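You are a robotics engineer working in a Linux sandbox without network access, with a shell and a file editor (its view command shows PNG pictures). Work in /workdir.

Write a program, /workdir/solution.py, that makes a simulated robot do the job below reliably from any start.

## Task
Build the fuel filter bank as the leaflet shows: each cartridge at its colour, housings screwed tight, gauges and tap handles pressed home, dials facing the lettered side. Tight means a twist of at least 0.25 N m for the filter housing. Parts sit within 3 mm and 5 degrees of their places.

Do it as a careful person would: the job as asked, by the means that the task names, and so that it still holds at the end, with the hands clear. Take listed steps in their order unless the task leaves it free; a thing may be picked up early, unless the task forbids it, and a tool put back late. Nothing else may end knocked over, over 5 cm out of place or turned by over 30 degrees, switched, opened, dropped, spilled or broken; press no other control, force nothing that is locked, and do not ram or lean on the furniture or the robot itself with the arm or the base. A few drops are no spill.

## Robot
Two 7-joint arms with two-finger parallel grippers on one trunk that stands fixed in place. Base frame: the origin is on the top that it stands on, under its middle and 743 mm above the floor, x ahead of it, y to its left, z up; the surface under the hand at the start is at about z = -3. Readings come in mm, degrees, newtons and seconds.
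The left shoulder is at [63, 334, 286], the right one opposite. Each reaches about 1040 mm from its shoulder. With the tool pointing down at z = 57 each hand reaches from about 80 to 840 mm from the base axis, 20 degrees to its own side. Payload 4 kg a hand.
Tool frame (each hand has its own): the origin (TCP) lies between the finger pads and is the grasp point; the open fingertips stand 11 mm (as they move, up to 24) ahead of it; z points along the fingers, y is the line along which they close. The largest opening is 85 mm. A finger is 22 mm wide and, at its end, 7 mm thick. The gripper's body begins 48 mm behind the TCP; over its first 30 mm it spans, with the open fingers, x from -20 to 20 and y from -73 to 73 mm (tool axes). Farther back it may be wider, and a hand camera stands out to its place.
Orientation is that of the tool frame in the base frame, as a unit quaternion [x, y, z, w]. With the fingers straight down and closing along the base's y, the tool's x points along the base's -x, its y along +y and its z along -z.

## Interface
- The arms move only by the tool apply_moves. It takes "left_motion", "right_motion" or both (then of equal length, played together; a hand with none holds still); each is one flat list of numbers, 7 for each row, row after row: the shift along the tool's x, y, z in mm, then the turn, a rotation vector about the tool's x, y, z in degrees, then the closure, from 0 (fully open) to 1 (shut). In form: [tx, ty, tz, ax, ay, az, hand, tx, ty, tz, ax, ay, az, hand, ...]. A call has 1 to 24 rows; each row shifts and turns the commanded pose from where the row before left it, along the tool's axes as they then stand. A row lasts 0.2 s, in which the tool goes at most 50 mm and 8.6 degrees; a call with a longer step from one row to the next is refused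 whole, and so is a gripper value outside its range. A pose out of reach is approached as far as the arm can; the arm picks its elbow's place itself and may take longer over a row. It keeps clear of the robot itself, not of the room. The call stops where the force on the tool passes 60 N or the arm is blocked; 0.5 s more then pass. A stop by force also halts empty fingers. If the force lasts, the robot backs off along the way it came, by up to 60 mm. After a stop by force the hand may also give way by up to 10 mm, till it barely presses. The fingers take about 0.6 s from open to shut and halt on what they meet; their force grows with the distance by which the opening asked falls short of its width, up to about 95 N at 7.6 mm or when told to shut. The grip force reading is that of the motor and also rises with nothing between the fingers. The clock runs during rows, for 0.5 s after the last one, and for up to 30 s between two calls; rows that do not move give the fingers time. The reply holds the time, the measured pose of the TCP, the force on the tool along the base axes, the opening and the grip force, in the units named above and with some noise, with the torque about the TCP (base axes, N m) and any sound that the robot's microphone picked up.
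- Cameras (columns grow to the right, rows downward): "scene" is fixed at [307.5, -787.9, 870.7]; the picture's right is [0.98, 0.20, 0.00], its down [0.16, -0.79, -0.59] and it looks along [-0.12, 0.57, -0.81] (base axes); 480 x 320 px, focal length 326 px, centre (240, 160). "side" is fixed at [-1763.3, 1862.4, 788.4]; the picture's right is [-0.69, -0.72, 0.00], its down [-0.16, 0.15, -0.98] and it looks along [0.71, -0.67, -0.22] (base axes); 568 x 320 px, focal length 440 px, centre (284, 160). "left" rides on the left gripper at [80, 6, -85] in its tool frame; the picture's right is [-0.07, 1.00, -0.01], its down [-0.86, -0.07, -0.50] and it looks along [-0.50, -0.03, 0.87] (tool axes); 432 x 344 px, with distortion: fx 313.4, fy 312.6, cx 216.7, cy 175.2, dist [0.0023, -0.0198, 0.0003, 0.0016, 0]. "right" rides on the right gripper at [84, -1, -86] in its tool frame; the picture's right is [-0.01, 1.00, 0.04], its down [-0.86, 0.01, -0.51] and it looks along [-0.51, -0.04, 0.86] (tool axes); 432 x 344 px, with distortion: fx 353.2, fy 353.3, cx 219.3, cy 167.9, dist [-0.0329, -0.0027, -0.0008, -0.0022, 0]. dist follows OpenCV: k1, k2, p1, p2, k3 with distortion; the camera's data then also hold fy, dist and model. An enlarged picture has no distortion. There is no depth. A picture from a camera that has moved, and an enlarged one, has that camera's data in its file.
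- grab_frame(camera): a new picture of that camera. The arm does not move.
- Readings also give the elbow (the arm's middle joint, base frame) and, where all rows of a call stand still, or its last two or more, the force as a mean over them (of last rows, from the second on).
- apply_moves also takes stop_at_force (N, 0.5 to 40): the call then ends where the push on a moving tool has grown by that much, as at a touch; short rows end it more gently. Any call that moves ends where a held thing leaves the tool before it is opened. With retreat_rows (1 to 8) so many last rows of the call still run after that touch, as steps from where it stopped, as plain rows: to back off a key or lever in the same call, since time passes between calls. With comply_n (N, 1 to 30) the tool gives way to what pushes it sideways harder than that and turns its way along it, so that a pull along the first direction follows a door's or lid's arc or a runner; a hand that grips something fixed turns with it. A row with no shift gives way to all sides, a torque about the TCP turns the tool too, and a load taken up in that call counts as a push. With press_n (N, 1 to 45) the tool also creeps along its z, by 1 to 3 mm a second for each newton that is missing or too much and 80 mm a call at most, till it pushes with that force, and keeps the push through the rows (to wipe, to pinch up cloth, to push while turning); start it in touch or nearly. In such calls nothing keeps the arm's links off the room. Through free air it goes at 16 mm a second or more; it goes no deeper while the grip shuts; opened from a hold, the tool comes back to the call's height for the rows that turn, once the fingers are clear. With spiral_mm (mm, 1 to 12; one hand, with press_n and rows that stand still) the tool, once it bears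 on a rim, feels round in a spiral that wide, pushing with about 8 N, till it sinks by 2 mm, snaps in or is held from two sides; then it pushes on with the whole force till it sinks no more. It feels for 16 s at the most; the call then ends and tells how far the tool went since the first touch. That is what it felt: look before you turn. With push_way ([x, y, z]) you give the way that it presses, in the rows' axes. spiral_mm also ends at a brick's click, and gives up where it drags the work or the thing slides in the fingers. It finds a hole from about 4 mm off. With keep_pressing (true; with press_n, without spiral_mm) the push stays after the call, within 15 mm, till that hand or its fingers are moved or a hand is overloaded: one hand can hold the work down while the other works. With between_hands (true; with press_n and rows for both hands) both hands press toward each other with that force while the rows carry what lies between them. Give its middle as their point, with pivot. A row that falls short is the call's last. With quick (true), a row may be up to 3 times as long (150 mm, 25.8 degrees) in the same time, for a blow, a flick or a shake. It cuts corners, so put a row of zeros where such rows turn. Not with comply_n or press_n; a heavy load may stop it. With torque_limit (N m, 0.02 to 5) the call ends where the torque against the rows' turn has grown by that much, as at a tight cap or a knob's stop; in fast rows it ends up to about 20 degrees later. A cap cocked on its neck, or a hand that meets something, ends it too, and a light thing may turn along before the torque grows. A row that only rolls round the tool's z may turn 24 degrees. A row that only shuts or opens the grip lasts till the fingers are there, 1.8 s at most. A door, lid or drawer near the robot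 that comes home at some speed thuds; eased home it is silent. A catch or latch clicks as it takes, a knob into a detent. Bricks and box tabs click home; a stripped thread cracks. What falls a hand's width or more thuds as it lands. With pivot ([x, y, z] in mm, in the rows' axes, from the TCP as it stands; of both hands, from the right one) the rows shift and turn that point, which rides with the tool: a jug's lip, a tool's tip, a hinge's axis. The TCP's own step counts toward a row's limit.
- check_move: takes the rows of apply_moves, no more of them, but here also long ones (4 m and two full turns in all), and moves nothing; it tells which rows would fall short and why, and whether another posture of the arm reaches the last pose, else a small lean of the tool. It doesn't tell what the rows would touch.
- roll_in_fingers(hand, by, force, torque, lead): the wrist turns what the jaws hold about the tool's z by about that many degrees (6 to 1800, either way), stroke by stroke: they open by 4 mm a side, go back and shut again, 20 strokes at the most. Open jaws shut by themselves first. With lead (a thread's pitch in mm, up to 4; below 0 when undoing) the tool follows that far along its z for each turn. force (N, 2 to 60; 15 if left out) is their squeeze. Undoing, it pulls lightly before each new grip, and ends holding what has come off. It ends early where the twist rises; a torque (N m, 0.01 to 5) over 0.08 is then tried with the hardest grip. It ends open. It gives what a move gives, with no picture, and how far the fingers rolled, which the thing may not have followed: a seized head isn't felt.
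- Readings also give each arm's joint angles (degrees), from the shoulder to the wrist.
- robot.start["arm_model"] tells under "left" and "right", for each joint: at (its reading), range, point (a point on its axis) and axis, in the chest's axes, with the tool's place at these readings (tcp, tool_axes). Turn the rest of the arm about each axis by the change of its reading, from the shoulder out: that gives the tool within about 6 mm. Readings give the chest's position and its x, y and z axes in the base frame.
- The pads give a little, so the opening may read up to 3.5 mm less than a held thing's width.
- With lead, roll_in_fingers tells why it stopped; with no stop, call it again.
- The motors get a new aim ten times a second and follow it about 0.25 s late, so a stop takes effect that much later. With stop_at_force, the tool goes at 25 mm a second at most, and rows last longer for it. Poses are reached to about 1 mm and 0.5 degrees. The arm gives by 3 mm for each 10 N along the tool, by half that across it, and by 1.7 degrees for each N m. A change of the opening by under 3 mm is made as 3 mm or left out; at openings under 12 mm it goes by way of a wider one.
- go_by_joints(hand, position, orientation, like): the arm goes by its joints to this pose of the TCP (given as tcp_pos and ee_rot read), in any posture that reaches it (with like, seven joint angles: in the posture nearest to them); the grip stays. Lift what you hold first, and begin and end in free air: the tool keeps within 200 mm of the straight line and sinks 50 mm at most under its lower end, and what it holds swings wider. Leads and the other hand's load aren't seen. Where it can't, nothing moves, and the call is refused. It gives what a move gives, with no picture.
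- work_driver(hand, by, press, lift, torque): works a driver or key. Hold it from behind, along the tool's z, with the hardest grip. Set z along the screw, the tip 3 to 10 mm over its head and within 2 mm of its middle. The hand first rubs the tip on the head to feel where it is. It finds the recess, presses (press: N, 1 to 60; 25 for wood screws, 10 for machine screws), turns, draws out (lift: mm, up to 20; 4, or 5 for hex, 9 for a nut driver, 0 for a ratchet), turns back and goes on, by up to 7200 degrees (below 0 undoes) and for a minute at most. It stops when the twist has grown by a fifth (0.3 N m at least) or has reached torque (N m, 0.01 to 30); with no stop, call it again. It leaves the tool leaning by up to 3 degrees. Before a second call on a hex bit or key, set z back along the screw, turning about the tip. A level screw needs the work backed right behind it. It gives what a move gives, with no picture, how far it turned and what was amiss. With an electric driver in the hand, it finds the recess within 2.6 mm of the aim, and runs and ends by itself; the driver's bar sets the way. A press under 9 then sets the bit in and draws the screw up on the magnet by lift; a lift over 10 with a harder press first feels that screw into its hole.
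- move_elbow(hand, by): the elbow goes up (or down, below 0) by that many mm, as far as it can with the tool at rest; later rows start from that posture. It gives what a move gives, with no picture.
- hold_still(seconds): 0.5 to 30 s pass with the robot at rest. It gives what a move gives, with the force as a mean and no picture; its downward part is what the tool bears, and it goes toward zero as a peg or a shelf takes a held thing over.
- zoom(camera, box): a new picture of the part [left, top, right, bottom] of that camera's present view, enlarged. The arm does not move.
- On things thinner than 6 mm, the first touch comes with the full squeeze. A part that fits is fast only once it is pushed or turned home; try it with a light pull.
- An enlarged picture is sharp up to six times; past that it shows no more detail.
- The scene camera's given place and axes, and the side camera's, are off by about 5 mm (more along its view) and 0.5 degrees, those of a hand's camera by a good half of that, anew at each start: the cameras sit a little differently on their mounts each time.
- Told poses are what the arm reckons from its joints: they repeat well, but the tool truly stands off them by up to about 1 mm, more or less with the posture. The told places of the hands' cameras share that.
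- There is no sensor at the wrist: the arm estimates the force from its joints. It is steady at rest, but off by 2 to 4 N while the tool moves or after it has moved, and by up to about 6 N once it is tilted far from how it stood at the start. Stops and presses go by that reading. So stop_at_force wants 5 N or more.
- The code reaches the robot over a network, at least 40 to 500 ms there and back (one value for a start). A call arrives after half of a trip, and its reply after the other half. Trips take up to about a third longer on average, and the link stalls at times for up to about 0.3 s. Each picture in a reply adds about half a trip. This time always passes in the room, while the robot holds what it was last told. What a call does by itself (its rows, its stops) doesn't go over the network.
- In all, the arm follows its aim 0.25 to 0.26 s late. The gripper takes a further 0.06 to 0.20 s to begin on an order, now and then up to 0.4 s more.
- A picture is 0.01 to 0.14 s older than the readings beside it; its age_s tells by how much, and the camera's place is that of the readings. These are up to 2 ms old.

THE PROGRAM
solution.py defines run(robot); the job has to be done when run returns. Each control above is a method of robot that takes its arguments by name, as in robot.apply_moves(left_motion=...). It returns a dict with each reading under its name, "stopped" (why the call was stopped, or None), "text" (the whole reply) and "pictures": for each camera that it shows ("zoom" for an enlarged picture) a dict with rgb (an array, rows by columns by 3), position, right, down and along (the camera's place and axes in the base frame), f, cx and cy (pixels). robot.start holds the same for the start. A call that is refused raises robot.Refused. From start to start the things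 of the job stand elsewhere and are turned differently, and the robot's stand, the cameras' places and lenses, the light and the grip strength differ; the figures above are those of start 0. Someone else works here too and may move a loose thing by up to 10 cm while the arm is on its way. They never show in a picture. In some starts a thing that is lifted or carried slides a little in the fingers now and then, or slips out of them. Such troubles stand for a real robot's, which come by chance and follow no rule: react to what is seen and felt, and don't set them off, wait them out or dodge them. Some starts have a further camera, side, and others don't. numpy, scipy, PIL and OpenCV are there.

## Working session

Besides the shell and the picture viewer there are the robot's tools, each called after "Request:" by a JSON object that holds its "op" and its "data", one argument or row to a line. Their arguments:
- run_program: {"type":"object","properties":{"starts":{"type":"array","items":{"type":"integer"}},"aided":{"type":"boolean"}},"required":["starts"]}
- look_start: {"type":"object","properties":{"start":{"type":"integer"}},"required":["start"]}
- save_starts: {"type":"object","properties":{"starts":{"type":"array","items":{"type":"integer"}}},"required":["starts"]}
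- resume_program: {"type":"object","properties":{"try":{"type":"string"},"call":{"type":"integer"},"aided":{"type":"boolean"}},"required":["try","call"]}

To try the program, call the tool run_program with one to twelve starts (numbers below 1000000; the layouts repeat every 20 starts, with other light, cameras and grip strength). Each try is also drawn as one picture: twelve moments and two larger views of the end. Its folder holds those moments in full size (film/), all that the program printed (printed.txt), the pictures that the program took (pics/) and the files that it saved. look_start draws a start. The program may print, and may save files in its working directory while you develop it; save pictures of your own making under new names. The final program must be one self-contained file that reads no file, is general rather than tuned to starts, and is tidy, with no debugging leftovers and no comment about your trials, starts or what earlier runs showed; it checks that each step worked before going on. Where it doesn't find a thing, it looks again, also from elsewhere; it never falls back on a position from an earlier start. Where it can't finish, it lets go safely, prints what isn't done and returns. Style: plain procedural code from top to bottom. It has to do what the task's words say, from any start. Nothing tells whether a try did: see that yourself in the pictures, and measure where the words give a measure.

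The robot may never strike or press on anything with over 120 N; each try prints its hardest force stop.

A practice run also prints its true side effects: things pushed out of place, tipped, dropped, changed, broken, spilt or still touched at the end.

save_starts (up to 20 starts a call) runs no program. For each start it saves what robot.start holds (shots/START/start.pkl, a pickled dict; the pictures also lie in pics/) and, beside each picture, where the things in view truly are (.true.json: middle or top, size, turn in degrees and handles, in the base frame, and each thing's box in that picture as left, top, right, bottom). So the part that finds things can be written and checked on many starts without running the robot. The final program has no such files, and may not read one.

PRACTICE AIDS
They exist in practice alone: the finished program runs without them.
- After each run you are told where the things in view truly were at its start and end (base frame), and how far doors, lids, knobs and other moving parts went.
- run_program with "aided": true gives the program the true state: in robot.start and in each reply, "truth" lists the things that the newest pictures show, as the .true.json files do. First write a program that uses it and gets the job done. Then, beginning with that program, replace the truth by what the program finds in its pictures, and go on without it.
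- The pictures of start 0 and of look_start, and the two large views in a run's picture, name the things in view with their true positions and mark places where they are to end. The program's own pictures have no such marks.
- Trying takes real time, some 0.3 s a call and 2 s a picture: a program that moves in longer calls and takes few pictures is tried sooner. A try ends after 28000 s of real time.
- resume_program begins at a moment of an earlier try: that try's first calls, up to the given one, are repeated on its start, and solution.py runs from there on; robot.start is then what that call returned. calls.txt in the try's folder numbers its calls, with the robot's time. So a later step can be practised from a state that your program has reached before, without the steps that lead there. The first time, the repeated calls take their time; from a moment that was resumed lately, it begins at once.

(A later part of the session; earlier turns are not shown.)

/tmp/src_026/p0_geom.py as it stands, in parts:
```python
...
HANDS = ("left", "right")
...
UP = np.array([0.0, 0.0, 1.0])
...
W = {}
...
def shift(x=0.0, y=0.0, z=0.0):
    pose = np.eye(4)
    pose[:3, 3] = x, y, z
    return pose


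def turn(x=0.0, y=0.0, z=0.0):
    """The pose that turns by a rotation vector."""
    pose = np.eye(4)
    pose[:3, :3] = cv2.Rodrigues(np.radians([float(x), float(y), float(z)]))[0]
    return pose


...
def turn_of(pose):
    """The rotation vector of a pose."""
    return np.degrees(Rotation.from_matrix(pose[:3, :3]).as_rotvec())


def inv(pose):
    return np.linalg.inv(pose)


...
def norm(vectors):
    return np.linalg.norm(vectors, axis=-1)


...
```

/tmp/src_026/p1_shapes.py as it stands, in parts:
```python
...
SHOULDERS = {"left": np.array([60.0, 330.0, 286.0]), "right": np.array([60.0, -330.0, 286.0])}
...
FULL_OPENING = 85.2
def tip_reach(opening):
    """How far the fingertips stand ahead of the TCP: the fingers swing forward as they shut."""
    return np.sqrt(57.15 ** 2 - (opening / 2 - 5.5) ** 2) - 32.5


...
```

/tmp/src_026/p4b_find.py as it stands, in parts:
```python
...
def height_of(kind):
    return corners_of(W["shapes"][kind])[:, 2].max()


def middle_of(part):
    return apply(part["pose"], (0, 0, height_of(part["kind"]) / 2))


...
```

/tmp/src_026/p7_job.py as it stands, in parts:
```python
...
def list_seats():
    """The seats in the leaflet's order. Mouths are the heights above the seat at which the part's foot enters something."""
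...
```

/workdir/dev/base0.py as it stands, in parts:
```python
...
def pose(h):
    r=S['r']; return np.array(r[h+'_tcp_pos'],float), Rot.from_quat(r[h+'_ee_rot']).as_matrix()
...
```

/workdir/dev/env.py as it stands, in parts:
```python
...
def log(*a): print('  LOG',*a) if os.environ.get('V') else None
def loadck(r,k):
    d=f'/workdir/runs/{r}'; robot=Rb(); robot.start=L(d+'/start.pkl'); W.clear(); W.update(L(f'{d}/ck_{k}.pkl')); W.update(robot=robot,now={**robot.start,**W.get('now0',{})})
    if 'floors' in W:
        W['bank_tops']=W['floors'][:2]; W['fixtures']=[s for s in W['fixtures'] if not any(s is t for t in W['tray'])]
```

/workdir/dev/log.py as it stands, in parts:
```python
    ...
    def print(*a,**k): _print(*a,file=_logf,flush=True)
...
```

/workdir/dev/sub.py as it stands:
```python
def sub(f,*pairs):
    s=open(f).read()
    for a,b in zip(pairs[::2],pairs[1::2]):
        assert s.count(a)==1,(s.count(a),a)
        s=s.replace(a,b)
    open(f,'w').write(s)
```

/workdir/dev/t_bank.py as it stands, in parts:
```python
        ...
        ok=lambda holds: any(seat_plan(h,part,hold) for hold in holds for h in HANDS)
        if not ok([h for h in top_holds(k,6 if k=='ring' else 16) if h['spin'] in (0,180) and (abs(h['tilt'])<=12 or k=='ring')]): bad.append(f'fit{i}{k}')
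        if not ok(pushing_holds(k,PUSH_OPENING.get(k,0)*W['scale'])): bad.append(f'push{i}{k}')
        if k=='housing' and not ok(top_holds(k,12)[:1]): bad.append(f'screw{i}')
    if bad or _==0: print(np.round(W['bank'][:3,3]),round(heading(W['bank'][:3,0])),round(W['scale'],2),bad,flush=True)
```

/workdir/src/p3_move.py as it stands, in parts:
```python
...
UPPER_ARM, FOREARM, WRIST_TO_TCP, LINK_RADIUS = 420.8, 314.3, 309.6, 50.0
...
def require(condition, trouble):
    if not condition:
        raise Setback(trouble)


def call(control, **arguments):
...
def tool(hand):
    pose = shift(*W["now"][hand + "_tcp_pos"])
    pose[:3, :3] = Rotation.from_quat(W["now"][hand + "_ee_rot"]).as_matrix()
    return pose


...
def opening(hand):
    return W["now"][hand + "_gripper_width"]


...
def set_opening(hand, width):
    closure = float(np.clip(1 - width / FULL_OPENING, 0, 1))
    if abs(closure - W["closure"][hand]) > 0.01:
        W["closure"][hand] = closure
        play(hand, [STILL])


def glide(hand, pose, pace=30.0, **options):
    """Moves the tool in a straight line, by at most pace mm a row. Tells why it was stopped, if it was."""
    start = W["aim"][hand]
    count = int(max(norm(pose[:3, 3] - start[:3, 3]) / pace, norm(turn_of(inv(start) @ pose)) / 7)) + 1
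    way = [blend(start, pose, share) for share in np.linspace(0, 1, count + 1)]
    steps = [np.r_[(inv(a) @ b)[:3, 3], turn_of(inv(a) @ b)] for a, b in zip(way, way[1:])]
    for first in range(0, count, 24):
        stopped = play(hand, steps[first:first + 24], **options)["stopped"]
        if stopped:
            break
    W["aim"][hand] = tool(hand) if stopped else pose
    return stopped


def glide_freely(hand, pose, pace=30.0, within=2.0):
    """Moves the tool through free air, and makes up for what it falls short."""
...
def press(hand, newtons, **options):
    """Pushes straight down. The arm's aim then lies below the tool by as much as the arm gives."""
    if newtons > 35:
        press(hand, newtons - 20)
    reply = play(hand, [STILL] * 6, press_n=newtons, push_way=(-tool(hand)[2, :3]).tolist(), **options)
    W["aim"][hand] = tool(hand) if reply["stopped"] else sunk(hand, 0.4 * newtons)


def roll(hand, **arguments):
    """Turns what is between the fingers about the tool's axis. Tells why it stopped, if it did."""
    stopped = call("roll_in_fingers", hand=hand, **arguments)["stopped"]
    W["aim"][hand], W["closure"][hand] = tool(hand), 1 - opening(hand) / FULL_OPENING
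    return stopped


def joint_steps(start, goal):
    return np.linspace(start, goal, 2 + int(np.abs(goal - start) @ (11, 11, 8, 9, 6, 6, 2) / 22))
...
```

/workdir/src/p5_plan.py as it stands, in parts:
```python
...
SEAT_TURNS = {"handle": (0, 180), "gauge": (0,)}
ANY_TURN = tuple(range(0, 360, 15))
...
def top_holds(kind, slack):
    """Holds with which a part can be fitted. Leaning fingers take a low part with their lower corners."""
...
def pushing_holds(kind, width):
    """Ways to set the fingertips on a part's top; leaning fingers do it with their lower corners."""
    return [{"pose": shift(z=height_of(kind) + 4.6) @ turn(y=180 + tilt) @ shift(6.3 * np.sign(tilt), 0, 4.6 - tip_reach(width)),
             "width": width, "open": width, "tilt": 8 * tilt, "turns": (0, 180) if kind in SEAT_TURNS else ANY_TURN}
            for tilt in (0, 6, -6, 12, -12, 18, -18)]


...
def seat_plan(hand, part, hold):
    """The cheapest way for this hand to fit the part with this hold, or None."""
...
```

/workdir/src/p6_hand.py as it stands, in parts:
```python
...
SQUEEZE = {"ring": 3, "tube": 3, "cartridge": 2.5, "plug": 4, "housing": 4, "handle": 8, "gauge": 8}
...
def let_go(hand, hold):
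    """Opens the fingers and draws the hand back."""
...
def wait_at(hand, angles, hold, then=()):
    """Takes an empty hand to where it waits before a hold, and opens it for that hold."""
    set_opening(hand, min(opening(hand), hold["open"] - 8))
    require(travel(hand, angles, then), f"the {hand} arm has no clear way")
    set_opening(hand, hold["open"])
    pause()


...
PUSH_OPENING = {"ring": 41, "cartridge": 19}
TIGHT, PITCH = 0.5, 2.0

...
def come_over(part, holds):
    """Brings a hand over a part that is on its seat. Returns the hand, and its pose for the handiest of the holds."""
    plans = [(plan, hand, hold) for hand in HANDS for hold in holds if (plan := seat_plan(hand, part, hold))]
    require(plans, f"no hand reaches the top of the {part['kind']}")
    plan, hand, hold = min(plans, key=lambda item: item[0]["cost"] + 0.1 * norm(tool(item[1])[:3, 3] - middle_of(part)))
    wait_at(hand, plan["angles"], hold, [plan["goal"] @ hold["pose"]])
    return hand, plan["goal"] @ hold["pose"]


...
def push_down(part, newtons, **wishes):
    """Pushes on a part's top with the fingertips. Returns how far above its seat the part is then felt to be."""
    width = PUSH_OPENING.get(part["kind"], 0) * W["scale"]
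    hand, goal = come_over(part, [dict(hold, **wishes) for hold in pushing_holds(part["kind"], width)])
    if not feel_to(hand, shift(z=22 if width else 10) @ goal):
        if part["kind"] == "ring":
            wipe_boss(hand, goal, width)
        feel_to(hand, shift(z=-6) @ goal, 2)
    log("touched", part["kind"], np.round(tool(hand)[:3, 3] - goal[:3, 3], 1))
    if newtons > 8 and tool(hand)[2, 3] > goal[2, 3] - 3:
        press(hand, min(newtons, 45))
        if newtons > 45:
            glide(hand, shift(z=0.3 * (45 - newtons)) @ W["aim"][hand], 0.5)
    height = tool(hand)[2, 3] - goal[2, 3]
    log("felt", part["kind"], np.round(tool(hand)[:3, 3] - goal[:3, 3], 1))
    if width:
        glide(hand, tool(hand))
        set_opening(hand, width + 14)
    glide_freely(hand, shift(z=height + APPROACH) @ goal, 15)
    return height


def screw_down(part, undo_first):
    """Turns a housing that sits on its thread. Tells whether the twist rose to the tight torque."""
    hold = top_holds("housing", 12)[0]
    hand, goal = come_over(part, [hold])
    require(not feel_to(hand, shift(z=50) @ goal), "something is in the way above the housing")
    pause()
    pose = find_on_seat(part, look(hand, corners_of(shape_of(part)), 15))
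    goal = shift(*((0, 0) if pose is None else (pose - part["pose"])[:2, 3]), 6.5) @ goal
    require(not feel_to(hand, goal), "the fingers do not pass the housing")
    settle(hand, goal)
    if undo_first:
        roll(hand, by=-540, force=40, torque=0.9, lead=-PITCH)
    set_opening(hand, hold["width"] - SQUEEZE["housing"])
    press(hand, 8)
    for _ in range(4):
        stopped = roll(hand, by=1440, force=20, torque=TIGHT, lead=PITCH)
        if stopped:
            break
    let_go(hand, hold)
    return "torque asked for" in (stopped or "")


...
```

```bash
cd /workdir && cat src/p2_fit.py src/p4a_scan.py
```

```text
# ---------------------------------------------------------------- fitting shapes to pictures

def make_view(hand, picture):
    """A picture without distortion, with its camera's told pose and its edges."""
    rgb = np.ascontiguousarray(picture["rgb"], np.uint8)
    f, cx, cy = picture["f"], picture["cx"] - 0.5, picture["cy"] - 0.5
    if "dist" in picture:
        lens = np.array([[f, 0, cx], [0, picture.get("fy", f), cy], [0, 0, 1]])
        plain = np.array([[f, 0, cx], [0, f, cy], [0, 0, 1]])
        maps = cv2.initUndistortRectifyMap(lens, np.array(picture["dist"], float), None, plain,
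                                           rgb.shape[1::-1], cv2.CV_32FC1)
        rgb = cv2.remap(rgb, *maps, cv2.INTER_CUBIC, borderMode=cv2.BORDER_REPLICATE)
    tone = cv2.GaussianBlur(20 * np.sqrt(rgb.astype(np.float32) + 10), (0, 0), 0.9)
    return {"hand": hand, "rgb": rgb, "f": f, "centre": np.array([cx, cy]), "size": np.array(rgb.shape[1::-1]),
            "told": frame(picture["position"], picture["along"], picture["right"]),
            "slopes": [cv2.Sobel(tone, cv2.CV_32F, *d) / 8 for d in ((1, 0), (0, 1))]}


def eye_of(view):
    return view["told"] @ W["lens_error"][view["hand"]]


def pixels(view, local):
    """Pixels of points given in the camera's frame."""
    return view["centre"] + view["f"] * local[..., :2] / np.maximum(local[..., 2:], 1)


def project(view, points):
    return pixels(view, apply(inv(eye_of(view)), points))


def in_picture(view, uv, border=2):
    return ((uv > border) & (uv < view["size"] - 1 - border)).all(-1)


def sample(image, uv):
    return cv2.remap(image, uv.astype(np.float32), None, cv2.INTER_LINEAR, borderMode=cv2.BORDER_REPLICATE)


def outline(shape, pose, view, screens):
    """Visible points along the outlines of a shape's solids, in the shape's frame, and their normals in the picture.

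    The pose and the screens (solids that may hide the shape) are given in the camera's frame.
    """
    points, normals, owners = [], [], []
    for index, solid in enumerate(shape):
        corners = apply(solid["pose"], solid["corners"])
        local = apply(pose, corners)
        if local[:, 2].min() < 20:
            continue
        uv = pixels(view, local)
        first = cv2.convexHull(uv.astype(np.float32), returnPoints=False)[:, 0]
        second = np.roll(first, -1)
        sides = uv[second] - uv[first]
        run_up = np.r_[0, np.cumsum(norm(sides))]
        along = np.arange(1.0, run_up[-1], np.clip(run_up[-1] / 120, 2, 8))
        side = np.searchsorted(run_up, along) - 1
        share = (along - run_up[side]) / norm(sides)[side]
        a, b = first[side], second[side]
        share = share * local[a, 2] / (share * local[a, 2] + (1 - share) * local[b, 2])
        points.append(corners[a] + share[:, None] * (corners[b] - corners[a]))
        normals.append(unit(sides[side])[:, ::-1] * (1, -1))
        owners.append(np.full(len(side), index))
    if not points:
        return np.zeros((0, 3)), np.zeros((0, 2))
    points, normals, owners = np.vstack(points), np.vstack(normals), np.concatenate(owners)
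    keep = in_picture(view, pixels(view, apply(pose, points)))
    points, normals, owners = points[keep], normals[keep], owners[keep]
    keep, eye, local = np.ones(len(points), bool), inv(pose)[:3, 3], apply(pose, points)
    for index, solid in enumerate(shape):
        if solid["half"].min() > 0:
            keep &= (owners == index) | ~hides(solid, points, eye)
    for solid in screens:
        keep &= ~hides(solid, local, np.zeros(3))
    return points[keep], normals[keep]


def edge_strength(view, uv, normals):
    """How strong an edge across each normal is at the pixels uv (points x trials x 2)."""
    dx, dy = (sample(slope, uv) for slope in view["slopes"])
    nx, ny = normals.astype(np.float32).T[:, :, None, None]
    return np.maximum(norm(dx * nx + dy * ny) - norm(dx * ny - dy * nx), 0) * in_picture(view, uv, 0)


def nearest_edges(view, uv, normals, reach):
    """For each outline point, the distance along its normal to the likeliest edge, and a weight from 0 to 1."""
    steps = np.arange(-reach - 1, reach + 1.1, 1.0)
    strength = edge_strength(view, uv[:, None] + normals[:, None] * steps[:, None], normals)
    before, here, after = strength[:, :-2], strength[:, 1:-1], strength[:, 2:]
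    weight = (here >= before) * (here > after) * here ** 2 / (here ** 2 + 2.5 ** 2)
    best = np.arange(len(uv)), np.argmax(weight * here ** 0.25 * np.exp(-(steps[1:-1] / reach) ** 2), 1)
    bend = np.minimum(before[best] - 2 * here[best] + after[best], -1e-6)
    return steps[1:-1][best[1]] + np.clip((before[best] - after[best]) / (2 * bend), -0.5, 0.5), weight[best]


def fit(terms, spread, reaches, guess=None):
    """Finds the parameters that lay outlines on the edges of pictures.

    A term is (shape, view, where, screens); where(parameters) gives the shape's pose in that camera's frame.
    spread is how far each parameter is expected to lie from zero, reaches are the search widths in pixels.
    Returns the parameters and, for each term, the share of its outline that lies on an edge.
    """
    spread = np.asarray(spread, float)
    values = np.zeros(len(spread)) if guess is None else np.array(guess, float)
    for reach in reaches:
        slopes, misses, weights, shares = [], [], [], []
        for shape, view, where, screens in terms:
            pose = where(values)
            points, normals = outline(shape, pose, view, screens)
            if len(points) < 8:
                shares.append(0.0)
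                continue
            uv = pixels(view, apply(pose, points))
            miss, weight = nearest_edges(view, uv, normals, reach)
            moved = [pixels(view, apply(where(values + step), points)) - uv for step in np.diag(spread) * 1e-3]
            slopes.append((np.array(moved) * normals).sum(-1).T * 1e3)
            misses.append(miss)
            weights.append(weight)
            shares.append(float(np.mean((weight > 0.25) & (np.abs(miss) < 1.5))))
        if not slopes:
            break
        slope, miss, weight = np.vstack(slopes), np.concatenate(misses), np.concatenate(weights)
        change = np.zeros(len(spread))
        for _ in range(6):
            trust = 0.2 * weight / (1 + ((miss - slope @ change) / (0.25 * reach)) ** 2)
            change = np.linalg.solve((slope.T * trust) @ slope + np.eye(len(spread)),
                                     (slope.T * trust) @ miss - values / spread)
        values = values + change * spread
    return values, shares


# ---------------------------------------------------------------- searching pictures for shapes

# Ranges of log(red / green), log(blue / green) and log brightness, all measured against the bench's grey.
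PAINTS = {
    "red": ((0.5, 3), (-0.75, 0.3), (-9, 9)),
    "yellow": ((0.0, 0.42), (-3, -0.55), (-9, 9)),
    "blue": ((-2, -0.08), (0.22, 3), (-9, 9)),
    "green": ((-3, -0.33), (-2, 0.1), (-9, 9)),
    "moss": ((-0.5, -0.06), (-0.35, 0.06), (-9, 9)),
    "amber": ((0.03, 0.4), (-0.5, -0.05), (-9, 9)),
    "brass": ((0.08, 0.9), (-3, -0.4), (-9, 9)),
    "tan": ((0.09, 0.9), (-3, -0.12), (-9, 9)),
    "white": ((-0.1, 0.2), (-0.22, 0.15), (0.08, 9)),
    "paper": ((0.02, 0.35), (-0.3, 0.06), (-0.3, 9)),
    "steel": ((-0.1, 0.25), (-0.25, 0.15), (-9, 9)),
    "dark": ((-0.15, 0.4), (-0.45, 0.25), (-9, -0.08)),
    "black": ((-0.3, 0.4), (-0.4, 0.3), (-9, -0.8)),
}
DIRECTIONS = 8


def tint_of(view):
    red, green, blue = np.log(cv2.GaussianBlur(view["rgb"].astype(np.float32), (0, 0), 0.8) + 8).transpose(2, 0, 1)
    return np.dstack([red - green, blue - green, green])


def learn_grey(views):
    """Takes the commonest colour in each camera's views as the bench's grey."""
    for hand in {view["hand"] for view in views}:
        tints = np.vstack([tint_of(view)[:200:5, ::5, :2].reshape(-1, 2) for view in views if view["hand"] == hand])
        grey = np.median(tints, axis=0)
        W["grey"][hand] = np.median(tints[norm(tints - grey) < 0.12], axis=0)


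def prepare(view, screens=()):
    """Adds maps to a view: what the robot and the screens leave seen, where each paint is, and edges by their direction."""
    hidden = np.pad(np.zeros(view["size"][::-1] - 2, np.uint8), 1, constant_values=1)
    for solid in screens_in(view, STAND + list(screens)):
        local = skin([solid])
        uv = pixels(view, local[local[:, 2] > 10])
        if len(uv) > 2:
            cv2.fillConvexPoly(hidden, cv2.convexHull(uv.astype(np.int32)), 1)
    view["seen"] = cv2.dilate(hidden, np.ones((7, 7))) == 0
    tint = tint_of(view) - np.r_[W["grey"][view["hand"]], 0]
    grey = view["seen"] & (norm(tint[..., :2]) < 0.08)
    tint[..., 2] -= np.median(tint[grey, 2] if grey.mean() > 0.05 else tint[..., 2])
    view["paints"] = np.array([((tint > low) & (tint < high)).all(-1) for low, high in map(np.transpose, PAINTS.values())])
    dx, dy = view["slopes"]
    edges = []
    for angle in np.arange(DIRECTIONS, dtype=np.float32) * np.float32(np.pi / DIRECTIONS):
        across, along = norm(dx * np.cos(angle) + dy * np.sin(angle)), norm(dx * np.sin(angle) - dy * np.cos(angle))
        strength = np.maximum(across - along, 0) ** 2
        edges.append((255 * strength / (strength + 16) * view["seen"]).astype(np.uint8))
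    view["edges"] = [np.array([cv2.dilate(layer, np.ones((size, size))) for layer in edges]) for size in (1, 3, 5)]
    return view


def tally(view, maps, layers, points):
    """The mean of the maps' layers at those points of each set that are seen, and the share that is seen."""
    u, v = np.moveaxis(np.clip(project(view, points) + 0.5, 0, view["size"] - 1).astype(int), -1, 0)
    seen = view["seen"][v, u]
    return (maps[layers, v, u] * seen).sum(-1) / np.maximum(seen.sum(-1), 1), seen.mean(-1)


def paint_match(view, probes, pose, spots=np.zeros((1, 3))):
    layers = [list(PAINTS).index(paint) for paint, _ in probes]
    return tally(view, view["paints"], layers, apply(pose, [point for _, point in probes]) + spots[:, None])


def edge_match(view, shape, pose, spots=np.zeros((1, 3)), slack=0, count=200):
    boundless = dict(view, centre=np.array([5000, 5000]), size=np.array([10000, 10000]))
    points, normals = outline(shape, inv(eye_of(view)) @ pose, boundless, [])
    if not len(points):
        return np.zeros(len(spots)), np.zeros(len(spots))
    chosen = np.linspace(0, len(points) - 1, min(count, len(points))).astype(int)
    layers = np.rint(heading(normals[chosen].T) * DIRECTIONS / 180).astype(int) % DIRECTIONS
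    match, seen = tally(view, view["edges"][slack], layers, apply(pose, points[chosen]) + spots[:, None])
    return match / 255, seen


def spots_under(view, uv, heights):
    """Where the rays through these pixels come down to these heights."""
    eye = eye_of(view)
    rays = np.column_stack([(uv - view["centre"]) / view["f"], np.ones(len(uv))]) @ eye[:3, :3].T
    return eye[:3, 3] + rays * ((heights - eye[2, 3]) / np.minimum(rays[:, 2], -0.05))[:, None]


def scan(view, shape, probes, rests, spots):
    """Tries the shape in each resting pose at each spot. Returns the best (score, pose) of each cell and rest."""
    found = []
    for rest in rests:
        paint, seen = paint_match(view, probes, rest, spots)
        good = (paint >= 0.6) & (seen >= 0.6)
        paint, near = paint[good], spots[good]
        cells = np.floor(near[:, :2] / 90) @ (1, 1000)
        for inside in (cells == number for number in np.unique(cells)):
            middle = near[inside].mean(0)
            edge, seen = edge_match(view, shape, shift(*middle) @ rest, near[inside] - middle, 1, 48)
            scores = edge * (1 + paint[inside]) / 2 * (seen >= 0.75)
            for _ in range(3):
                best = np.argmax(scores)
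                if scores[best] > 0.3:
                    found.append((scores[best], shift(*near[inside][best]) @ rest))
                    scores[norm(near[inside] - near[inside][best]) < 15] = 0
    return found


def pooled(matches):
    """The mean of (match, share seen) pairs from several views, by what each has seen."""
    return sum(match * seen for match, seen in matches) / (0.1 + sum(seen for _, seen in matches))


def likeness(views, shape, probes, pose):
    """How well edges and colours agree with the shape at this pose, from 0 to 1, over the views that show it."""
    pairs = [(edge_match(view, shape, pose), paint_match(view, probes, pose)) for view in views]
    return float(np.sum(pooled([(edge * paint, seen * probed) for (edge, seen), (paint, probed) in pairs])))


def grid(xs, ys, z):
    return np.array(list(itertools.product(xs, ys, [z])), float)


def floor_under(points):
    """The height of the bench, the tray or the bank under each point."""
    heights = np.full(np.shape(points)[:-1], W["bench"])
    for solid in W["bank_tops"] + W["tray"][:1]:
        over = distance(solid, points * (1, 1, 0) + solid["pose"][:3, 3] * UP) < 0
        heights = np.where(over, np.maximum(heights, solid["pose"][2, 3] + solid["half"][2]), heights)
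    return heights
```

```bash
cd /workdir && cat src/p4b_find.py src/p4c_survey.py
```

```text
# ---------------------------------------------------------------- finding the bank, the tray and the leaflet

# Search widths of fits, in pixels.
FINE = (8, 5, 3, 2, 2)
WIDE = (16, 12) + FINE


def showing(views, shape, pose, share):
    return [view for view in views if edge_match(view, shape, pose)[1][0] > share]


def slide_to_fit(views, shape, pose, spread):
    """Fits the place, the heading and the scale of a thing that stands level."""
    def moved(values):
        return pose @ shift(*values[:3]) @ turn(z=values[3]) @ magnify(1 + values[4])

    terms = [(shape, view, lambda values, eye=inv(eye_of(view)): eye @ moved(values), screens_in(view, STAND))
             for view in showing(views, shape, pose, 0.1)]
    return moved(fit(terms, spread, FINE)[0])


def find_fixture(name, views, plates, shape, probes, rests, spots, spread):
    """The pose and scale of a large thing: searched for by its paint and its plates, then fitted with its shape."""
    found = []
    for rest in rests:
        ahead = spots
        for probe in (probes[::3], probes):
            ahead = ahead[pooled([paint_match(view, probe, rest, ahead) for view in views]) > 0.4]
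        if len(ahead):
            middle = np.median(ahead, axis=0)
            scores = pooled([edge_match(view, plates, shift(*middle) @ rest, ahead - middle, 2, 60) for view in views])
            scores *= 1 + pooled([paint_match(view, probes, rest, ahead) for view in views])
            found.append((scores.max(), shift(*ahead[np.argmax(scores)]) @ rest))
    poses = [slide_to_fit(views, shape, pose, spread) for _, pose in sorted(found, key=lambda item: -item[0])[:6]]
    scores = [likeness(views, shape, probes, pose) for pose in poses]
    log(name, np.round(scores, 2), [np.round(p[:2, 3]) for p in poses])
    require(max(scores, default=0) > 0.25, f"the {name} is not seen")
    pose = slide_to_fit(views, shape, poses[np.argmax(scores)], spread)
    scale = norm(pose[:3, 0])
    log(name, "scale", scale, pose[:3, 3], heading(pose[:3, 0]))
    return pose @ magnify(1 / scale), scale


def find_bank(views):
    probes = ([("tan", at[:3, 3] + (side, 0, 9)) for at in TAPS + SOCKETS for side in (-7, 7)]
              + [("dark", (x, y, -29.4)) for x in (-80, 80) for y in (-50, 50)]
              + [("steel", (x, 0, 0)) for x in (-110, 110)])
    rests = [turn(z=spin) @ magnify(scale) @ shift(z=BANK_HEIGHT)
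             for spin in range(-117, -62, 3) for scale in np.arange(0.9, 1.24, 0.04)]
    spots = grid(range(140, 440, 5), range(-480, 481, 5), W["bench"])
    W["bank"], W["scale"] = find_fixture("bank", views, BANK_PLATES, BANK_EDGES, probes, rests, spots, (5, 5, 6, 2, 0.04))


def pad_term(view, error):
    """A term for fit() that lays the open pads on a view; error(parameters) is how the camera sits off its place."""
    mount = np.mean(W["mounts"][view["hand"]], axis=0)
    return pad_edges(), view, lambda values: inv(error(values)) @ mount, []


def calibrate_on_pads(views):
    """A first measure of how a camera sits, from its views of its own finger pads."""
    terms, spread = [pad_term(view, six) for view in views], (3, 3, 4, 0.1, 0.1, 0.3)
    across, along = np.arange(-7.5, 8, 2.5), range(-12, 13, 3)
    tries = [fit(terms, spread, (16, 12, 8, 5, 3), (*offset, 0, 0, 0))
             for offset in itertools.product(across, across, along)]
    tries = [fit(terms, spread, FINE, values) for values, _ in sorted(tries, key=lambda t: -sum(t[1]))[:20]]
    values, shares = max(tries, key=lambda t: sum(t[1]))
    log("pads", np.round(values, 2), np.round(shares, 2), sum(norm(t[0] - values) < 0.5 for t in tries))
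    W["lens_error"][views[0]["hand"]] = six(values)


def calibrate(views, pad_views):
    """Fits the bank's pose and scale and how each camera sits, to views of the bank and of the finger pads."""
    bank = W["bank"] @ magnify(W["scale"])
    errors = {"left": lambda values: six(values[7:13]), "right": lambda values: six(values[13:19])}

    def bank_at(values):
        return bank @ six(values) @ magnify(1 + values[6])

    terms = [(BANK_EDGES, view, lambda values, v=view: inv(v["told"] @ errors[v["hand"]](values)) @ bank_at(values),
              screens_in(view, STAND)) for view in showing(views, BANK_EDGES, bank, 0.25)]
    terms += [pad_term(view, errors[view["hand"]]) for view in pad_views]
    guess = np.concatenate([np.zeros(7)] + [np.r_[e[:3, 3], turn_of(e)] for e in map(W["lens_error"].get, HANDS)])
    spread = (5, 5, 8, 0.05, 0.05, 2, 0.04) + (3, 3, 4, 0.3, 0.3, 0.3) * 2
    values, shares = fit(terms, spread, (8, 8) + FINE, guess)
    note("calibrate", terms, values, shares)
    require(np.median(shares) > 0.55, "the bank is not clearly seen")
    W["lens_error"] = {hand: errors[hand](values) for hand in HANDS}
    W["scale"] = norm(bank_at(values)[:3, 0])
    W["bank"] = bank_at(values) @ magnify(1 / W["scale"])
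    W["bench"] = W["bank"][2, 3] - BANK_HEIGHT * W["scale"]
    W["shapes"] = {kind: scaled(shape, W["scale"]) for kind, shape in SHAPES.items()}


def surroundings(right, left):
    """Walls for the arms to keep inside of: behind the bench and at its two ends."""
    return [block((840, 0, 500), (100, 1500, 900))] + [block((300, y, 500), (900, 100, 900))
                                                       for y in (right - 100, left + 100)]


def find_tray(views):
    wood = [("tan", (x, y, 0)) for x in (-90, 0, 90) for y in (-50, 60)]
    rests = [turn(z=spin) @ magnify(W["scale"]) @ shift(z=TRAY_HEIGHT) for spin in range(-135, -44, 3)]
    spots = grid(range(110, 560, 4), W["bank"][1, 3] + np.arange(-640, 640, 4), W["bench"])
    pose, size = find_fixture("tray", views, TRAY[:1], TRAY[:6], wood, rests, spots, (5, 5, 0.01, 2, 0.01))
    W["tray"] = placed(scaled(TRAY, size), pose)


def follow_tray(views):
    """Brings the place of the loose tray up to date, if these views show enough of it."""
    views = showing(views, W["tray"][:1], np.eye(4), 0.6)
    if views:
        with contextlib.suppress(Setback):
            find_tray(views)


def find_leaflet(views):
    margin = [("paper", apply(LEAFLET[0]["pose"], (x, -137, 0))) for x in range(-180, 181, 72)]
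    rests = [turn(z=spin) @ magnify(size) for spin in range(-112, -67, 2) for size in (0.94, 1, 1.06, 1.12)]
    spots = grid(range(400, 640, 4), W["bank"][1, 3] + np.arange(-240, 240, 5), W["bench"])
    pose, size = find_fixture("leaflet", views, LEAFLET[:1], LEAFLET[:1], margin, rests, spots, (5, 5, 0.01, 2, 0.03))
    W["leaflet"] = placed(scaled(LEAFLET, size), pose)


# ---------------------------------------------------------------- finding the parts

PART_LIST = {("ring", None): 3, ("tube", None): 3, ("cartridge", "yellow"): 1, ("cartridge", "red"): 1,
             ("cartridge", "blue"): 1, ("plug", None): 3, ("housing", None): 3, ("handle", "red"): 1,
             ("handle", "green"): 1, ("gauge", None): 2}

# The ways in which each kind can rest on a flat top: its turn about x and y, and the turn about the vertical
# after which it looks the same again. The rare ones come of a fall.
USUAL_RESTS = {"ring": [(0, 0, 1)], "tube": [(0, 0, 1)], "cartridge": [(0, 0, 1)], "plug": [(0, 0, 1)],
               "housing": [(0, 0, 1), (90, 0, 360)], "handle": [(0, 0, 180), (180, 0, 180), (90, 0, 360)],
               "gauge": [(90, 0, 360)]}
RARE_RESTS = {"ring": [], "tube": [(90, 0, 180)], "cartridge": [(90, 0, 180)],
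              "plug": [(180, 0, 1), (45, 0, 360), (131.5, 0, 360)], "housing": [(180, 0, 1)], "handle": [(0, 46, 360)],
              "gauge": [(-90, 0, 360), (0, 69, 360), (0, 0, 180)]}


def height_of(kind):
    return corners_of(W["shapes"][kind])[:, 2].max()


def middle_of(part):
    return apply(part["pose"], (0, 0, height_of(part["kind"]) / 2))


def sort_of(thing):
    return thing["kind"], thing["colour"]


def swapped(part):
    """The part's pose with its ends swapped."""
    return part["pose"] @ shift(z=height_of(part["kind"])) @ turn(x=180)


def resting_poses(kind, rare):
    """For each way of resting, the poses with the part's middle at the origin, and the height of that middle."""
    for x, y, period in USUAL_RESTS[kind] + RARE_RESTS[kind] * rare:
        pose = turn(x, y) @ shift(z=-height_of(kind) / 2)
        step = 15 if kind in ("plug", "handle") else 7.5
        yield ([turn(z=spin) @ pose for spin in np.arange(0, period, step)],
               -corners_of(placed(W["shapes"][kind], pose))[:, 2].min())


def probes_of(kind, colour, pose):
    """Points of a part, and the paint that is seen in their direction."""
    def circle(paint, z, radius):
        return [(paint, apply(turn(z=spin), (radius, 0, z))) for spin in range(0, 360, 90)]

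    def along_top(paint, heights):
        return [(paint, apply(shift(z=z) @ turn(z=spin), 23 * pose[2, :3])) for z in heights for spin in (-25, 25)]

    upright, face_up = abs(pose[2, 2]) > 0.9, pose[2, 1] < -0.7
    probes = {"ring": circle("dark", 2.5, 22.2),
              "tube": (circle("black", 65, 1.5) if upright else circle("steel", 20, 3)) + circle("steel", 55, 7),
              "cartridge": circle(colour, 12, 11.5) + circle(colour, 60, 11.5),
              "plug": circle("white", 13, 11) + circle("white", 18, 2),
              "housing": (circle("amber", 98, 11) + circle("amber", 50, 20) + circle("moss", 82, 23.5) if upright else
                          along_top("moss", (3, 12, 82, 88)) + along_top("amber", (20, 50, 95))),
              "handle": circle(colour, 6, 3) + [(colour, (x, 0, 19)) for x in (-17, -8, 8, 17)],
              "gauge": [("brass", (0, 0, z)) for z in (3, 7, 11, 15)] + circle("steel" if face_up else "dark", 42, 7)}
    return [(paint, np.array(point) * W["scale"]) for paint, point in probes[kind]]


def beside(part):
    """The solids round a part that rise above its foot."""
    centre, foot = middle_of(part), corners_of(shape_of(part))[:, 2].min()
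    return [solid for solid in obstacles(but=part)
            if distance(solid, centre) < 350 and corners_of([solid])[:, 2].max() > foot + 1.5]


def refine(part, views, spread, reaches, start=None):
    """The pose near the part's, or near start, that fits the views best, and how well it fits the worst of them."""
    start, centre = part["pose"] if start is None else start, middle_of(part)
    others = beside(part)
    terms = [(W["shapes"][part["kind"]], view,
              lambda values, eye=inv(eye_of(view)): eye @ nudge(start, values, centre),
              screens_in(view, others)) for view in views]
    values, shares = fit(terms, spread, reaches)
    return nudge(start, values, centre), min(shares, default=0)


def busy_pixels(view, paint, size):
    """Pixels with this paint and with edges of most directions within size pixels of them."""
    window = np.ones((size // 2 | 1,) * 2)
    maps = [view["paints"][list(PAINTS).index(paint)] & view["seen"], *(view["edges"][0] > 153)]
    near = [cv2.dilate(layer[::2, ::2].astype(np.uint8), window) for layer in maps]
    return 2 * np.argwhere((near[0] > 0) & (sum(near[1:]) > 4) & view["seen"][::2, ::2])[:, ::-1]


def has_room(part):
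    """Whether the part would not stick in the bench or in any other thing; a tube may stand on a peg of the tray."""
    axis = apply(part["pose"], np.linspace(0, height_of(part["kind"]), 9)[:, None] * UP)
    points = np.vstack([skin(shape_of(part)), axis])
    solids = [solid for solid in obstacles() if all(solid is not peg for peg in W["tray"][6:9])]
    return clearance(points, solids, 0.0) > -5 and corners_of(shape_of(part))[:, 2].min() > W["bench"] - 4


def candidates(kind, colour, views, rare=False, near=None, within=1e4):
    """Parts of this sort that the views may show, each with a score."""
    shape, found = W["shapes"][kind], []
    for view in views:
        size = int(1.2 * max(height_of(kind), 50) * view["f"] / eye_of(view)[2, 3])
        uv = busy_pixels(view, probes_of(kind, colour, np.eye(4))[0][0], size)
        for rests, height in resting_poses(kind, rare):
            floors = floor_under(spots_under(view, uv, W["bench"] + height + 5))
            if kind == "ring":
                floors += RAIL_HEIGHT * W["scale"] * (np.abs(floors - W["bench"] - TRAY_HEIGHT * W["scale"]) < 2)
            spots = spots_under(view, uv, floors + height)
            spots = spots[(np.abs(spots[:, :2] - (330, W["bank"][1, 3])) < (380, 730)).all(1)]
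            spots = spots if near is None else spots[norm(spots - near) < within]
            found += scan(view, shape, probes_of(kind, colour, rests[0]), rests, spots)
    parts, tried = [], []
    for _, pose in sorted(found, key=lambda item: -item[0]):
        part = {"kind": kind, "colour": colour, "pose": pose, "done": False, "tried": []}
        rivals = [other for other in tried if norm(middle_of(other) - middle_of(part)) < 14]
        if len(rivals) > 3 or any(norm(turn_of(inv(other["pose"]) @ pose)) < 25 for other in rivals):
            continue
        tried.append(dict(part))
        if not has_room(part):
            continue
        seeing = [view for view in views if in_picture(view, project(view, middle_of(part)))]
        seeing = showing(seeing, shape, pose, 0.6)
        options = [(refine(part, seeing, spread, (4, 3, 2, 2))[0], handicap)
                   for spread, handicap in (((3, 3, 0.3, 0.3, 0.3, 6), 0), ((3, 3, 5, 6, 6, 6), 0.04))]
        scores = [likeness(seeing, shape, probes_of(kind, colour, p), p) - handicap for p, handicap in options]
        parts.append(dict(part, pose=options[np.argmax(scores)][0], score=max(scores)))
        if len(parts) >= 2 + 6 * rare + 5 * PART_LIST[kind, colour]:
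            break
    return parts


# ---------------------------------------------------------------- looking the bench over

# Till the bench has been looked over, the arms stay above all that may stand on it.
UNSEEN = [block((500, 0, 60), (400, 1000, 70)), block((750, 0, 130), (250, 1000, 140))]

# For each sweep over the bench: the rows that the cameras aim at, and from how far.
SWEEPS = [((490, 330, 170), 440), ((560, 410, 260, 120), 380), ((650, 450, 290, 40), 480)]

# The way in which each label's log(red / green) and log(blue / green) differ from grey.
LABEL_HUES = {"yellow": (0.1, -1), "red": (1, 0.1), "blue": (-0.6, 0.8)}


def view_of(target, away, hands=None, points=None, margin=8.0, **angles):
    """A list with one view of the target, from the first free hand that gets there; empty if none does."""
    for hand in hands or (HANDS if target[1] >= 0 else HANDS[::-1]):
        if not W["held"][hand] and aim_camera(hand, np.array(target, float), away, **angles):
            return [look(hand, points, margin)]
    return []


def sweep(xs, ys, away):
    return [view for y in ys for x in xs for view in view_of((x, y, W["bench"]), away)]


def look_at_pads(hand):
    return [look(hand, apply(tool(hand), corners_of([pad])), 8) for pad in pad_edges()[::2]]


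def survey_fixtures(views, xs, away):
    """Finds the bank and what stands round it, and measures the cameras. Adds the views that it takes to the list."""
    views += sweep(xs, (-260, 260, 0), away)
    learn_grey(views)
    find_bank([prepare(view) for view in views])
    middle = W["bank"][1, 3]
    W["fixtures"] = UNSEEN + surroundings(middle - 820, middle + 820)
    for side in (-1, 1):
        end = side * middle + 520
        views += sweep(xs, side * np.linspace(260, end, 1 + max(0, int(np.ceil((end - 290) / 260))))[1:], away)
    pad_views = []
    for hand, spin in itertools.product(HANDS, (90, 270)):
        views += view_of(W["bank"][:3, 3], away - 90, [hand], spins=(spin - 30, spin, spin + 30))
        pad_views += look_at_pads(hand)
    for hand in HANDS:
        calibrate_on_pads([view for view in pad_views if view["hand"] == hand])
    learn_grey(views)
    calibrate([prepare(view) for view in views], pad_views)
    find_tray(views)
    find_leaflet(views)


def confirm(part, views):
    """Corrects a loose part's pose by close views. Returns how well the last of them shows it, from 0 to 1."""
    upright = abs(part["pose"][2, 2]) > 0.995
    turning = not upright or part["kind"] in SEAT_TURNS
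    flat, leaning = (3, 3, 0.7, 0.3, 0.3, 4 if turning else 0.01), (4, 4, 3, 7, 7, 5)
    trials = [(part["pose"], flat, 0)]
    if part["kind"] in ("plug", "housing"):
        trials.append((swapped(part), flat, 0.03))
    if turning:
        trials += [(nudge(part["pose"], (0, 0, 0, 0, 0, spin), middle_of(part)), flat, 0.01) for spin in (-8, 8)]
    if not upright or part["kind"] in ("ring", "plug"):
        trials += [(nudge(part["pose"], (0, 0, abs(x + y) / 5, x, y, 0), middle_of(part)), leaning, 0.08)
                   for x, y in ((0, 0), (16, 0), (-16, 0), (0, 16), (0, -16))]
    trials += [(shift(x, y) @ part["pose"], flat, 0.12) for x in (-4, 4) for y in (-4, 4)]
    results = []
    for pose, spread, handicap in trials:
        if any(score > 0.92 - handicap for score, _ in results):
            continue
        for view in views:
            reach = int(np.clip(4 * view["f"] / norm(eye_of(view)[:3, 3] - middle_of(part)), 8, 20))
            pose, share = refine(part, [view], spread, (reach, 12) + FINE, pose)
        results.append((share - handicap, pose))
    score, pose = max(results, key=lambda result: result[0])
    log("confirm", part["kind"], np.round(middle_of(part)), [round(r[0], 2) for r in results], np.round(middle_of(dict(part, pose=pose)) - middle_of(part), 1), np.round(turn_of(pose @ inv(part["pose"]))))
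    note_part("confirm", part, views[-1], pose, score)
    if score > 0.5:
        part["pose"] = pose
    return score


def unhidden(part, view):
    """The share of a part's outline that nothing hides in this view."""
    shape, pose = W["shapes"][part["kind"]], inv(eye_of(view)) @ part["pose"]
    free, whole = (len(outline(shape, pose, view, screens)[0]) for screens in (screens_in(view, beside(part)), []))
    return free / max(whole, 1)


def inspect(part):
    """Takes a close look at a part, from a second side if need be. Tells whether it is there."""
    for bearings in ((90, 135, 45, 180), (270, 225, 315, 0)):
        views = view_of(middle_of(part), 320, points=corners_of(shape_of(part)), leans=(22, 12), bearings=bearings)
        if views and confirm(part, views) * min(1, unhidden(part, views[0]) / 0.8) > 0.55:
            return True
    return False


def loose_parts(seat=None):
    """The parts that lie about; given a seat, those that would fit it."""
    return [part for part in W["parts"] if not part["done"] and all(part is not held for held in W["held"].values())
            and (not seat or sort_of(part) == sort_of(seat))]


def forget(part):
    W["lost_at"].append(middle_of(part))
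    W["parts"] = [other for other in W["parts"] if other is not part]


def vanished(views, but=None):
    """The loose parts that are not where they were, though these views would show them."""
    gone = []
    for part in loose_parts():
        shares = [refine(part, [view], (1.5, 1.5, 0.3, 0.3, 0.3, 2), (5, 3, 2))[1]
                  for view in showing(views, shape_of(part), np.eye(4), 0.9) if unhidden(part, view) > 0.75]
        if shares:
            log("still", part["kind"], np.round(middle_of(part)), np.round(shares, 2))
        if max(shares, default=1) < 0.45 and part is not but:
            gone.append(part)
    return gone


def missing_sorts():
    return [sort for sort, count in PART_LIST.items() if sum(sort_of(part) == sort for part in W["parts"]) < count]


def take_stock(views, rare, near=None, within=1e4):
    """Brings the list of parts up to date by these views. What is not plain in them is looked at closely."""
    views = [prepare(view, W["leaflet"]) for view in views]
    if rare:
        follow_tray(views)
    for part in vanished(views):
        forget(part)
    found = [part for sort in missing_sorts() for part in candidates(*sort, views, rare, near, within)]
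    doubts = 0
    for part in sorted(found, key=lambda candidate: -candidate["score"]):
        taken = any(norm(middle_of(other) - middle_of(part)) < 12 for other in W["parts"])
        if sort_of(part) not in missing_sorts() or taken or not has_room(part):
            continue
        log("candidate", sort_of(part), np.round(middle_of(part)), round(part["score"], 2))
        if part["score"] > 0.66 or part["score"] > 0.3 and doubts < 4 and inspect(part) and has_room(part):
            W["parts"].append(part)
        else:
            doubts += 1


def search():
    """Looks for the parts that are missing: round the spot where one got lost, then all over the bench."""
    for x, y, _ in itertools.islice(W["lost_at"], 6):
        if missing_sorts():
            spot, views = np.array([x, y, W["bench"]]), []
            for spin in (90, 270):
                views += view_of(spot, 360, spins=range(spin - 60, spin + 61, 30))
            take_stock(views, True, spot, 260)
    for xs, away in SWEEPS[1:] + SWEEPS[:1]:
        if missing_sorts():
            take_stock(sweep(xs, W["bank"][1, 3] + np.linspace(-560, 560, 6), away), rare=True)
    W["lost_at"] = []


def read_labels():
    """The colours of the labels under the three stations, from IN to OUT."""
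    pose = W["bank"] @ magnify(W["scale"])
    patch = [(x, -43.5, z) for x in range(-27, 28, 3) for z in range(-24, -10, 3)]
    votes = dict.fromkeys(itertools.permutations(LABEL_HUES), 0.0)
    for lean, bearing in itertools.product((30, 18), (180, 140, 220)):
        for view in view_of(apply(pose, (0, -43.5, -17)), 380, points=corners_of(placed(BANK, pose)),
                            leans=(lean, 22), bearings=(bearing, bearing - 20, bearing + 20)):
            prepare(view, [solid for part in W["parts"] for solid in shape_of(part)])
            hues = np.moveaxis(tint_of(view)[..., :2] - W["grey"][view["hand"]], -1, 0)
            labels = [tally(view, hues, [[0], [1]], apply(pose @ station, patch)) for station in STATIONS]
            for order in votes:
                votes[order] += sum(seen * hue @ LABEL_HUES[colour] for (hue, seen), colour in zip(labels, order))
        second, first = sorted(votes, key=votes.get)[-2:]
        log("labels", first, votes[first] - votes[second])
        if votes[first] > votes[second] + 0.6:
            return first
    raise Setback("the bank's labels cannot be read")


def survey():
    """Finds the bank, the tray, the leaflet and the parts, and reads the bank's labels."""
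    for hand in HANDS:
        set_opening(hand, FULL_OPENING)
        calibrate_on_pads([look(hand)] + look_at_pads(hand))
    arms = corners_of([solid for hand in HANDS for solid in arm_shape(hand, joints(hand))])[:, 1]
    W["fixtures"] = UNSEEN + surroundings(min(-520, arms.min() - 45), max(520, arms.max() + 45))
    views = []
    for xs, away in SWEEPS:
        try:
            survey_fixtures(views, xs, away)
            break
        except Setback as trouble:
            print(f"Looking again: {trouble}.")
    else:
        raise Setback("the bank, the tray and the leaflet were not all found")
    bank, middle = placed(scaled(BANK, W["scale"]), W["bank"]), W["bank"][1, 3]
    W.update(bank_tops=bank[:2], fixtures=bank + W["leaflet"] + surroundings(middle - 820, middle + 820))
    take_stock(views, rare=False)
    search()
    W["labels"] = read_labels()
```

```bash
cd /workdir && cat > /tmp/t1.py <<'E'
exec(open('/workdir/dev/env.py').read())
loadck('026_start39',0)
print(W['scale'],W['bench'],W['bank'][:3,3])
for seat in list_seats()[12:15]:
    hold=top_holds('housing',12)[0]
    p=seat['pose']@hold['pose']
    for h in HANDS:
        print(h,[round(norm(p[:3,3]+UP*(WRIST_TO_TCP+d)-SHOULDERS[h])) for d in (0,6.5,50,seat['mouths'][0]+35)])
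E
python3 /tmp/t1.py; grep -n -A3 "roll_in" runs/026_start33/log.txt | cut -c1-400 | head -40
```

```text
1.0447672840124496 -5.486716599546465 [247.86 356.38  29.62]
left [263, 266, 295, 346]
right [803, 804, 814, 834]
left [245, 250, 280, 333]
right [728, 730, 741, 763]
left [253, 257, 287, 339]
right [655, 657, 669, 693]
```

```bash
cd /workdir && cat > /tmp/ed.py <<'E'
exec(open('/workdir/dev/sub.py').read())
sub('src/p3_move.py','''def glide(hand, pose, pace=30.0, **options):
    """Moves the tool in a straight line, by at most pace mm a row. Tells why it was stopped, if it was."""
    start = W["aim"][hand]
    count = int(max(norm(pose[:3, 3] - start[:3, 3]) / pace, norm(turn_of(inv(start) @ pose)) / 7)) + 1''',
'''def glide(hand, pose, pace=30.0, spin=7.0, **options):
    """Moves the tool straight, by at most pace mm and spin degrees a row. Tells why it was stopped, if it was."""
    start = W["aim"][hand]
    count = int(max(norm(pose[:3, 3] - start[:3, 3]) / pace, norm(turn_of(inv(start) @ pose)) / spin)) + 1''',
'''def roll(hand, **arguments):
    """Turns what is between the fingers about the tool's axis. Tells why it stopped, if it did."""
    stopped = call("roll_in_fingers", hand=hand, **arguments)["stopped"]
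    W["aim"][hand], W["closure"][hand] = tool(hand), 1 - opening(hand) / FULL_OPENING
    return stopped


''','')
sub('src/p5_plan.py','''    return [{"pose": shift(z=height_of(kind) + 4.6) @ turn(y=180 + tilt) @ shift(6.3 * np.sign(tilt), 0, 4.6 - tip_reach(width)),
             "width": width, "open": width, "tilt": 8 * tilt, "turns": (0, 180) if kind in SEAT_TURNS else ANY_TURN}
            for tilt in (0, 6, -6, 12, -12, 18, -18)]''',
'''    top, turns = shift(z=height_of(kind) + 4.6), (0, 180) if kind in SEAT_TURNS else ANY_TURN
    return [{"pose": top @ turn(y=180 + tilt) @ shift(6.3 * np.sign(tilt), 0, 4.6 - tip_reach(width)),
             "width": width, "open": width, "tilt": tilt, "turns": turns} for tilt in (0, 6, -6, 12, -12, 18, -18)]''')
sub('src/p6_hand.py','''    plans = [(plan, hand, hold) for hand in HANDS for hold in holds if (plan := seat_plan(hand, part, hold))]
    require(plans, f"no hand reaches the top of the {part['kind']}")
    plan, hand, hold = min(plans, key=lambda item: item[0]["cost"] + 0.1 * norm(tool(item[1])[:3, 3] - middle_of(part)))
    wait_at(hand, plan["angles"], hold, [plan["goal"] @ hold["pose"]])
    return hand, plan["goal"] @ hold["pose"]''',
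'''    options = [(plan["cost"] + 18 * abs(hold["tilt"]) + 0.1 * norm(tool(hand)[:3, 3] - middle_of(part)), plan, hand, hold)
               for hand in HANDS for hold in holds if (plan := seat_plan(hand, part, hold))]
    require(options, f"no hand reaches the top of the {part['kind']}")
    _, plan, hand, hold = min(options, key=lambda option: option[0])
    wait_at(hand, plan["angles"], hold, [plan["goal"] @ hold["pose"]])
    return hand, hold, plan["goal"] @ hold["pose"]''',
'''Returns the hand, and its pose for the handiest of the holds."""''','''Returns the hand, the handiest of the holds and its pose."""''',
'''    hand, goal = come_over(part, [dict(hold, **wishes)''','''    hand, _, goal = come_over(part, [dict(hold, **wishes)''',
'''def screw_down(part, undo_first):
    """Turns a housing that sits on its thread. Tells whether the twist rose to the tight torque."""
    hold = top_holds("housing", 12)[0]
    hand, goal = come_over(part, [hold])
''','''def roll(hand, hold, by, torque):
    """Turns a housing with an upright hand. Tells whether the twist rose to the torque."""
    for _ in range(4 if by > 0 else 1):
        stopped = call("roll_in_fingers", hand=hand, by=by, force=20 if by > 0 else 40, torque=torque,
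                       lead=float(PITCH * np.sign(by)))["stopped"]
        if stopped:
            break
    W["aim"][hand], W["closure"][hand] = tool(hand), 1 - opening(hand) / FULL_OPENING
    set_opening(hand, hold["open"])
    return "torque asked for" in (stopped or "")


def wind(hand, hold, by, torque):
    """Turns a housing with a leaning hand, which swings round it in strokes. Tells whether the twist rose so far."""
    housing, way = W["aim"][hand] @ inv(hold["pose"]), np.sign(by)
    for turned in np.arange(0, 1.5 * by, way * STROKE):
        level = shift(z=-PITCH * turned / 360) @ housing
        set_opening(hand, hold["open"])
        glide_freely(hand, level @ turn(z=way * STROKE / 2) @ hold["pose"])
        set_opening(hand, hold["width"] - 8)
        stopped = glide(hand, level @ shift(z=-way * 0.5) @ turn(z=-way * STROKE / 2) @ hold["pose"], spin=2,
                        torque_limit=torque)
        log("wind", turned, stopped, W["now"][hand + "_ft_torque"], W["now"][hand + "_ft_force"])
        if stopped:
            break
    set_opening(hand, hold["open"])
    return "torque" in (stopped or "")


def screw_down(part, undo_first):
    """Turns a housing that sits on its thread. Tells whether the twist rose to the tight torque."""
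    holds = [hold for hold in top_holds("housing", 12) if hold["spin"] == 0 and abs(hold["tilt"]) <= 12]
    hand, hold, goal = come_over(part, holds)
''',
'''    if undo_first:
        roll(hand, by=-540, force=40, torque=0.9, lead=-PITCH)
    set_opening(hand, hold["width"] - SQUEEZE["housing"])
    press(hand, 8)
    for _ in range(4):
        stopped = roll(hand, by=1440, force=20, torque=TIGHT, lead=PITCH)
        if stopped:
            break
    let_go(hand, hold)
    return "torque asked for" in (stopped or "")
''','''    twist = wind if hold["tilt"] else roll
    if undo_first:
        twist(hand, hold, -540, 0.9)
    set_opening(hand, hold["width"] - SQUEEZE["housing"])
    press(hand, 8)
    tight = twist(hand, hold, 1440, TIGHT)
    let_go(hand, hold)
    return tight
''','TIGHT, PITCH = 0.5, 2.0','TIGHT, PITCH, STROKE = 0.5, 2.0, 45.0')
sub('dev/t_bank.py',"(abs(h['tilt'])<=12 or k=='ring')","(abs(h['tilt'])<=12 or k in ('ring','handle','gauge'))","ok(top_holds(k,12)[:1])","ok([h for h in top_holds(k,12) if h['spin']==0 and abs(h['tilt'])<=12])")
E
python3 /tmp/ed.py && time python3 dev/t_bank.py 40 200; sed -n 176,190p runs/026_start40/calls.txt | cut -c1-200; grep -n "CHECKPOINT" runs/026_start40/log.txt | head -4
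```

```text
[248. 356.  30.] -86 1.04 []
176 373.1 s apply_moves
177 373.9 s apply_moves
178 375.1 s hold_still
179 375.9 s apply_moves
180 377.1 s hold_still
181 377.9 s apply_moves
182 379.1 s hold_still
183 381.2 s apply_moves
184 382.3 s hold_still
185 383.4 s apply_moves
186 384.4 s apply_moves
187 385.5 s apply_moves
188 387.0 s apply_moves
189 388.1 s hold_still
190 388.3 s zoom
104:CHECKPOINT 0 call 108
162:CHECKPOINT 1 call 156
466:CHECKPOINT 2 call 417
513:CHECKPOINT 3 call 458
real	1m40.640s
user	1m40.015s
sys	0m0.090s
```

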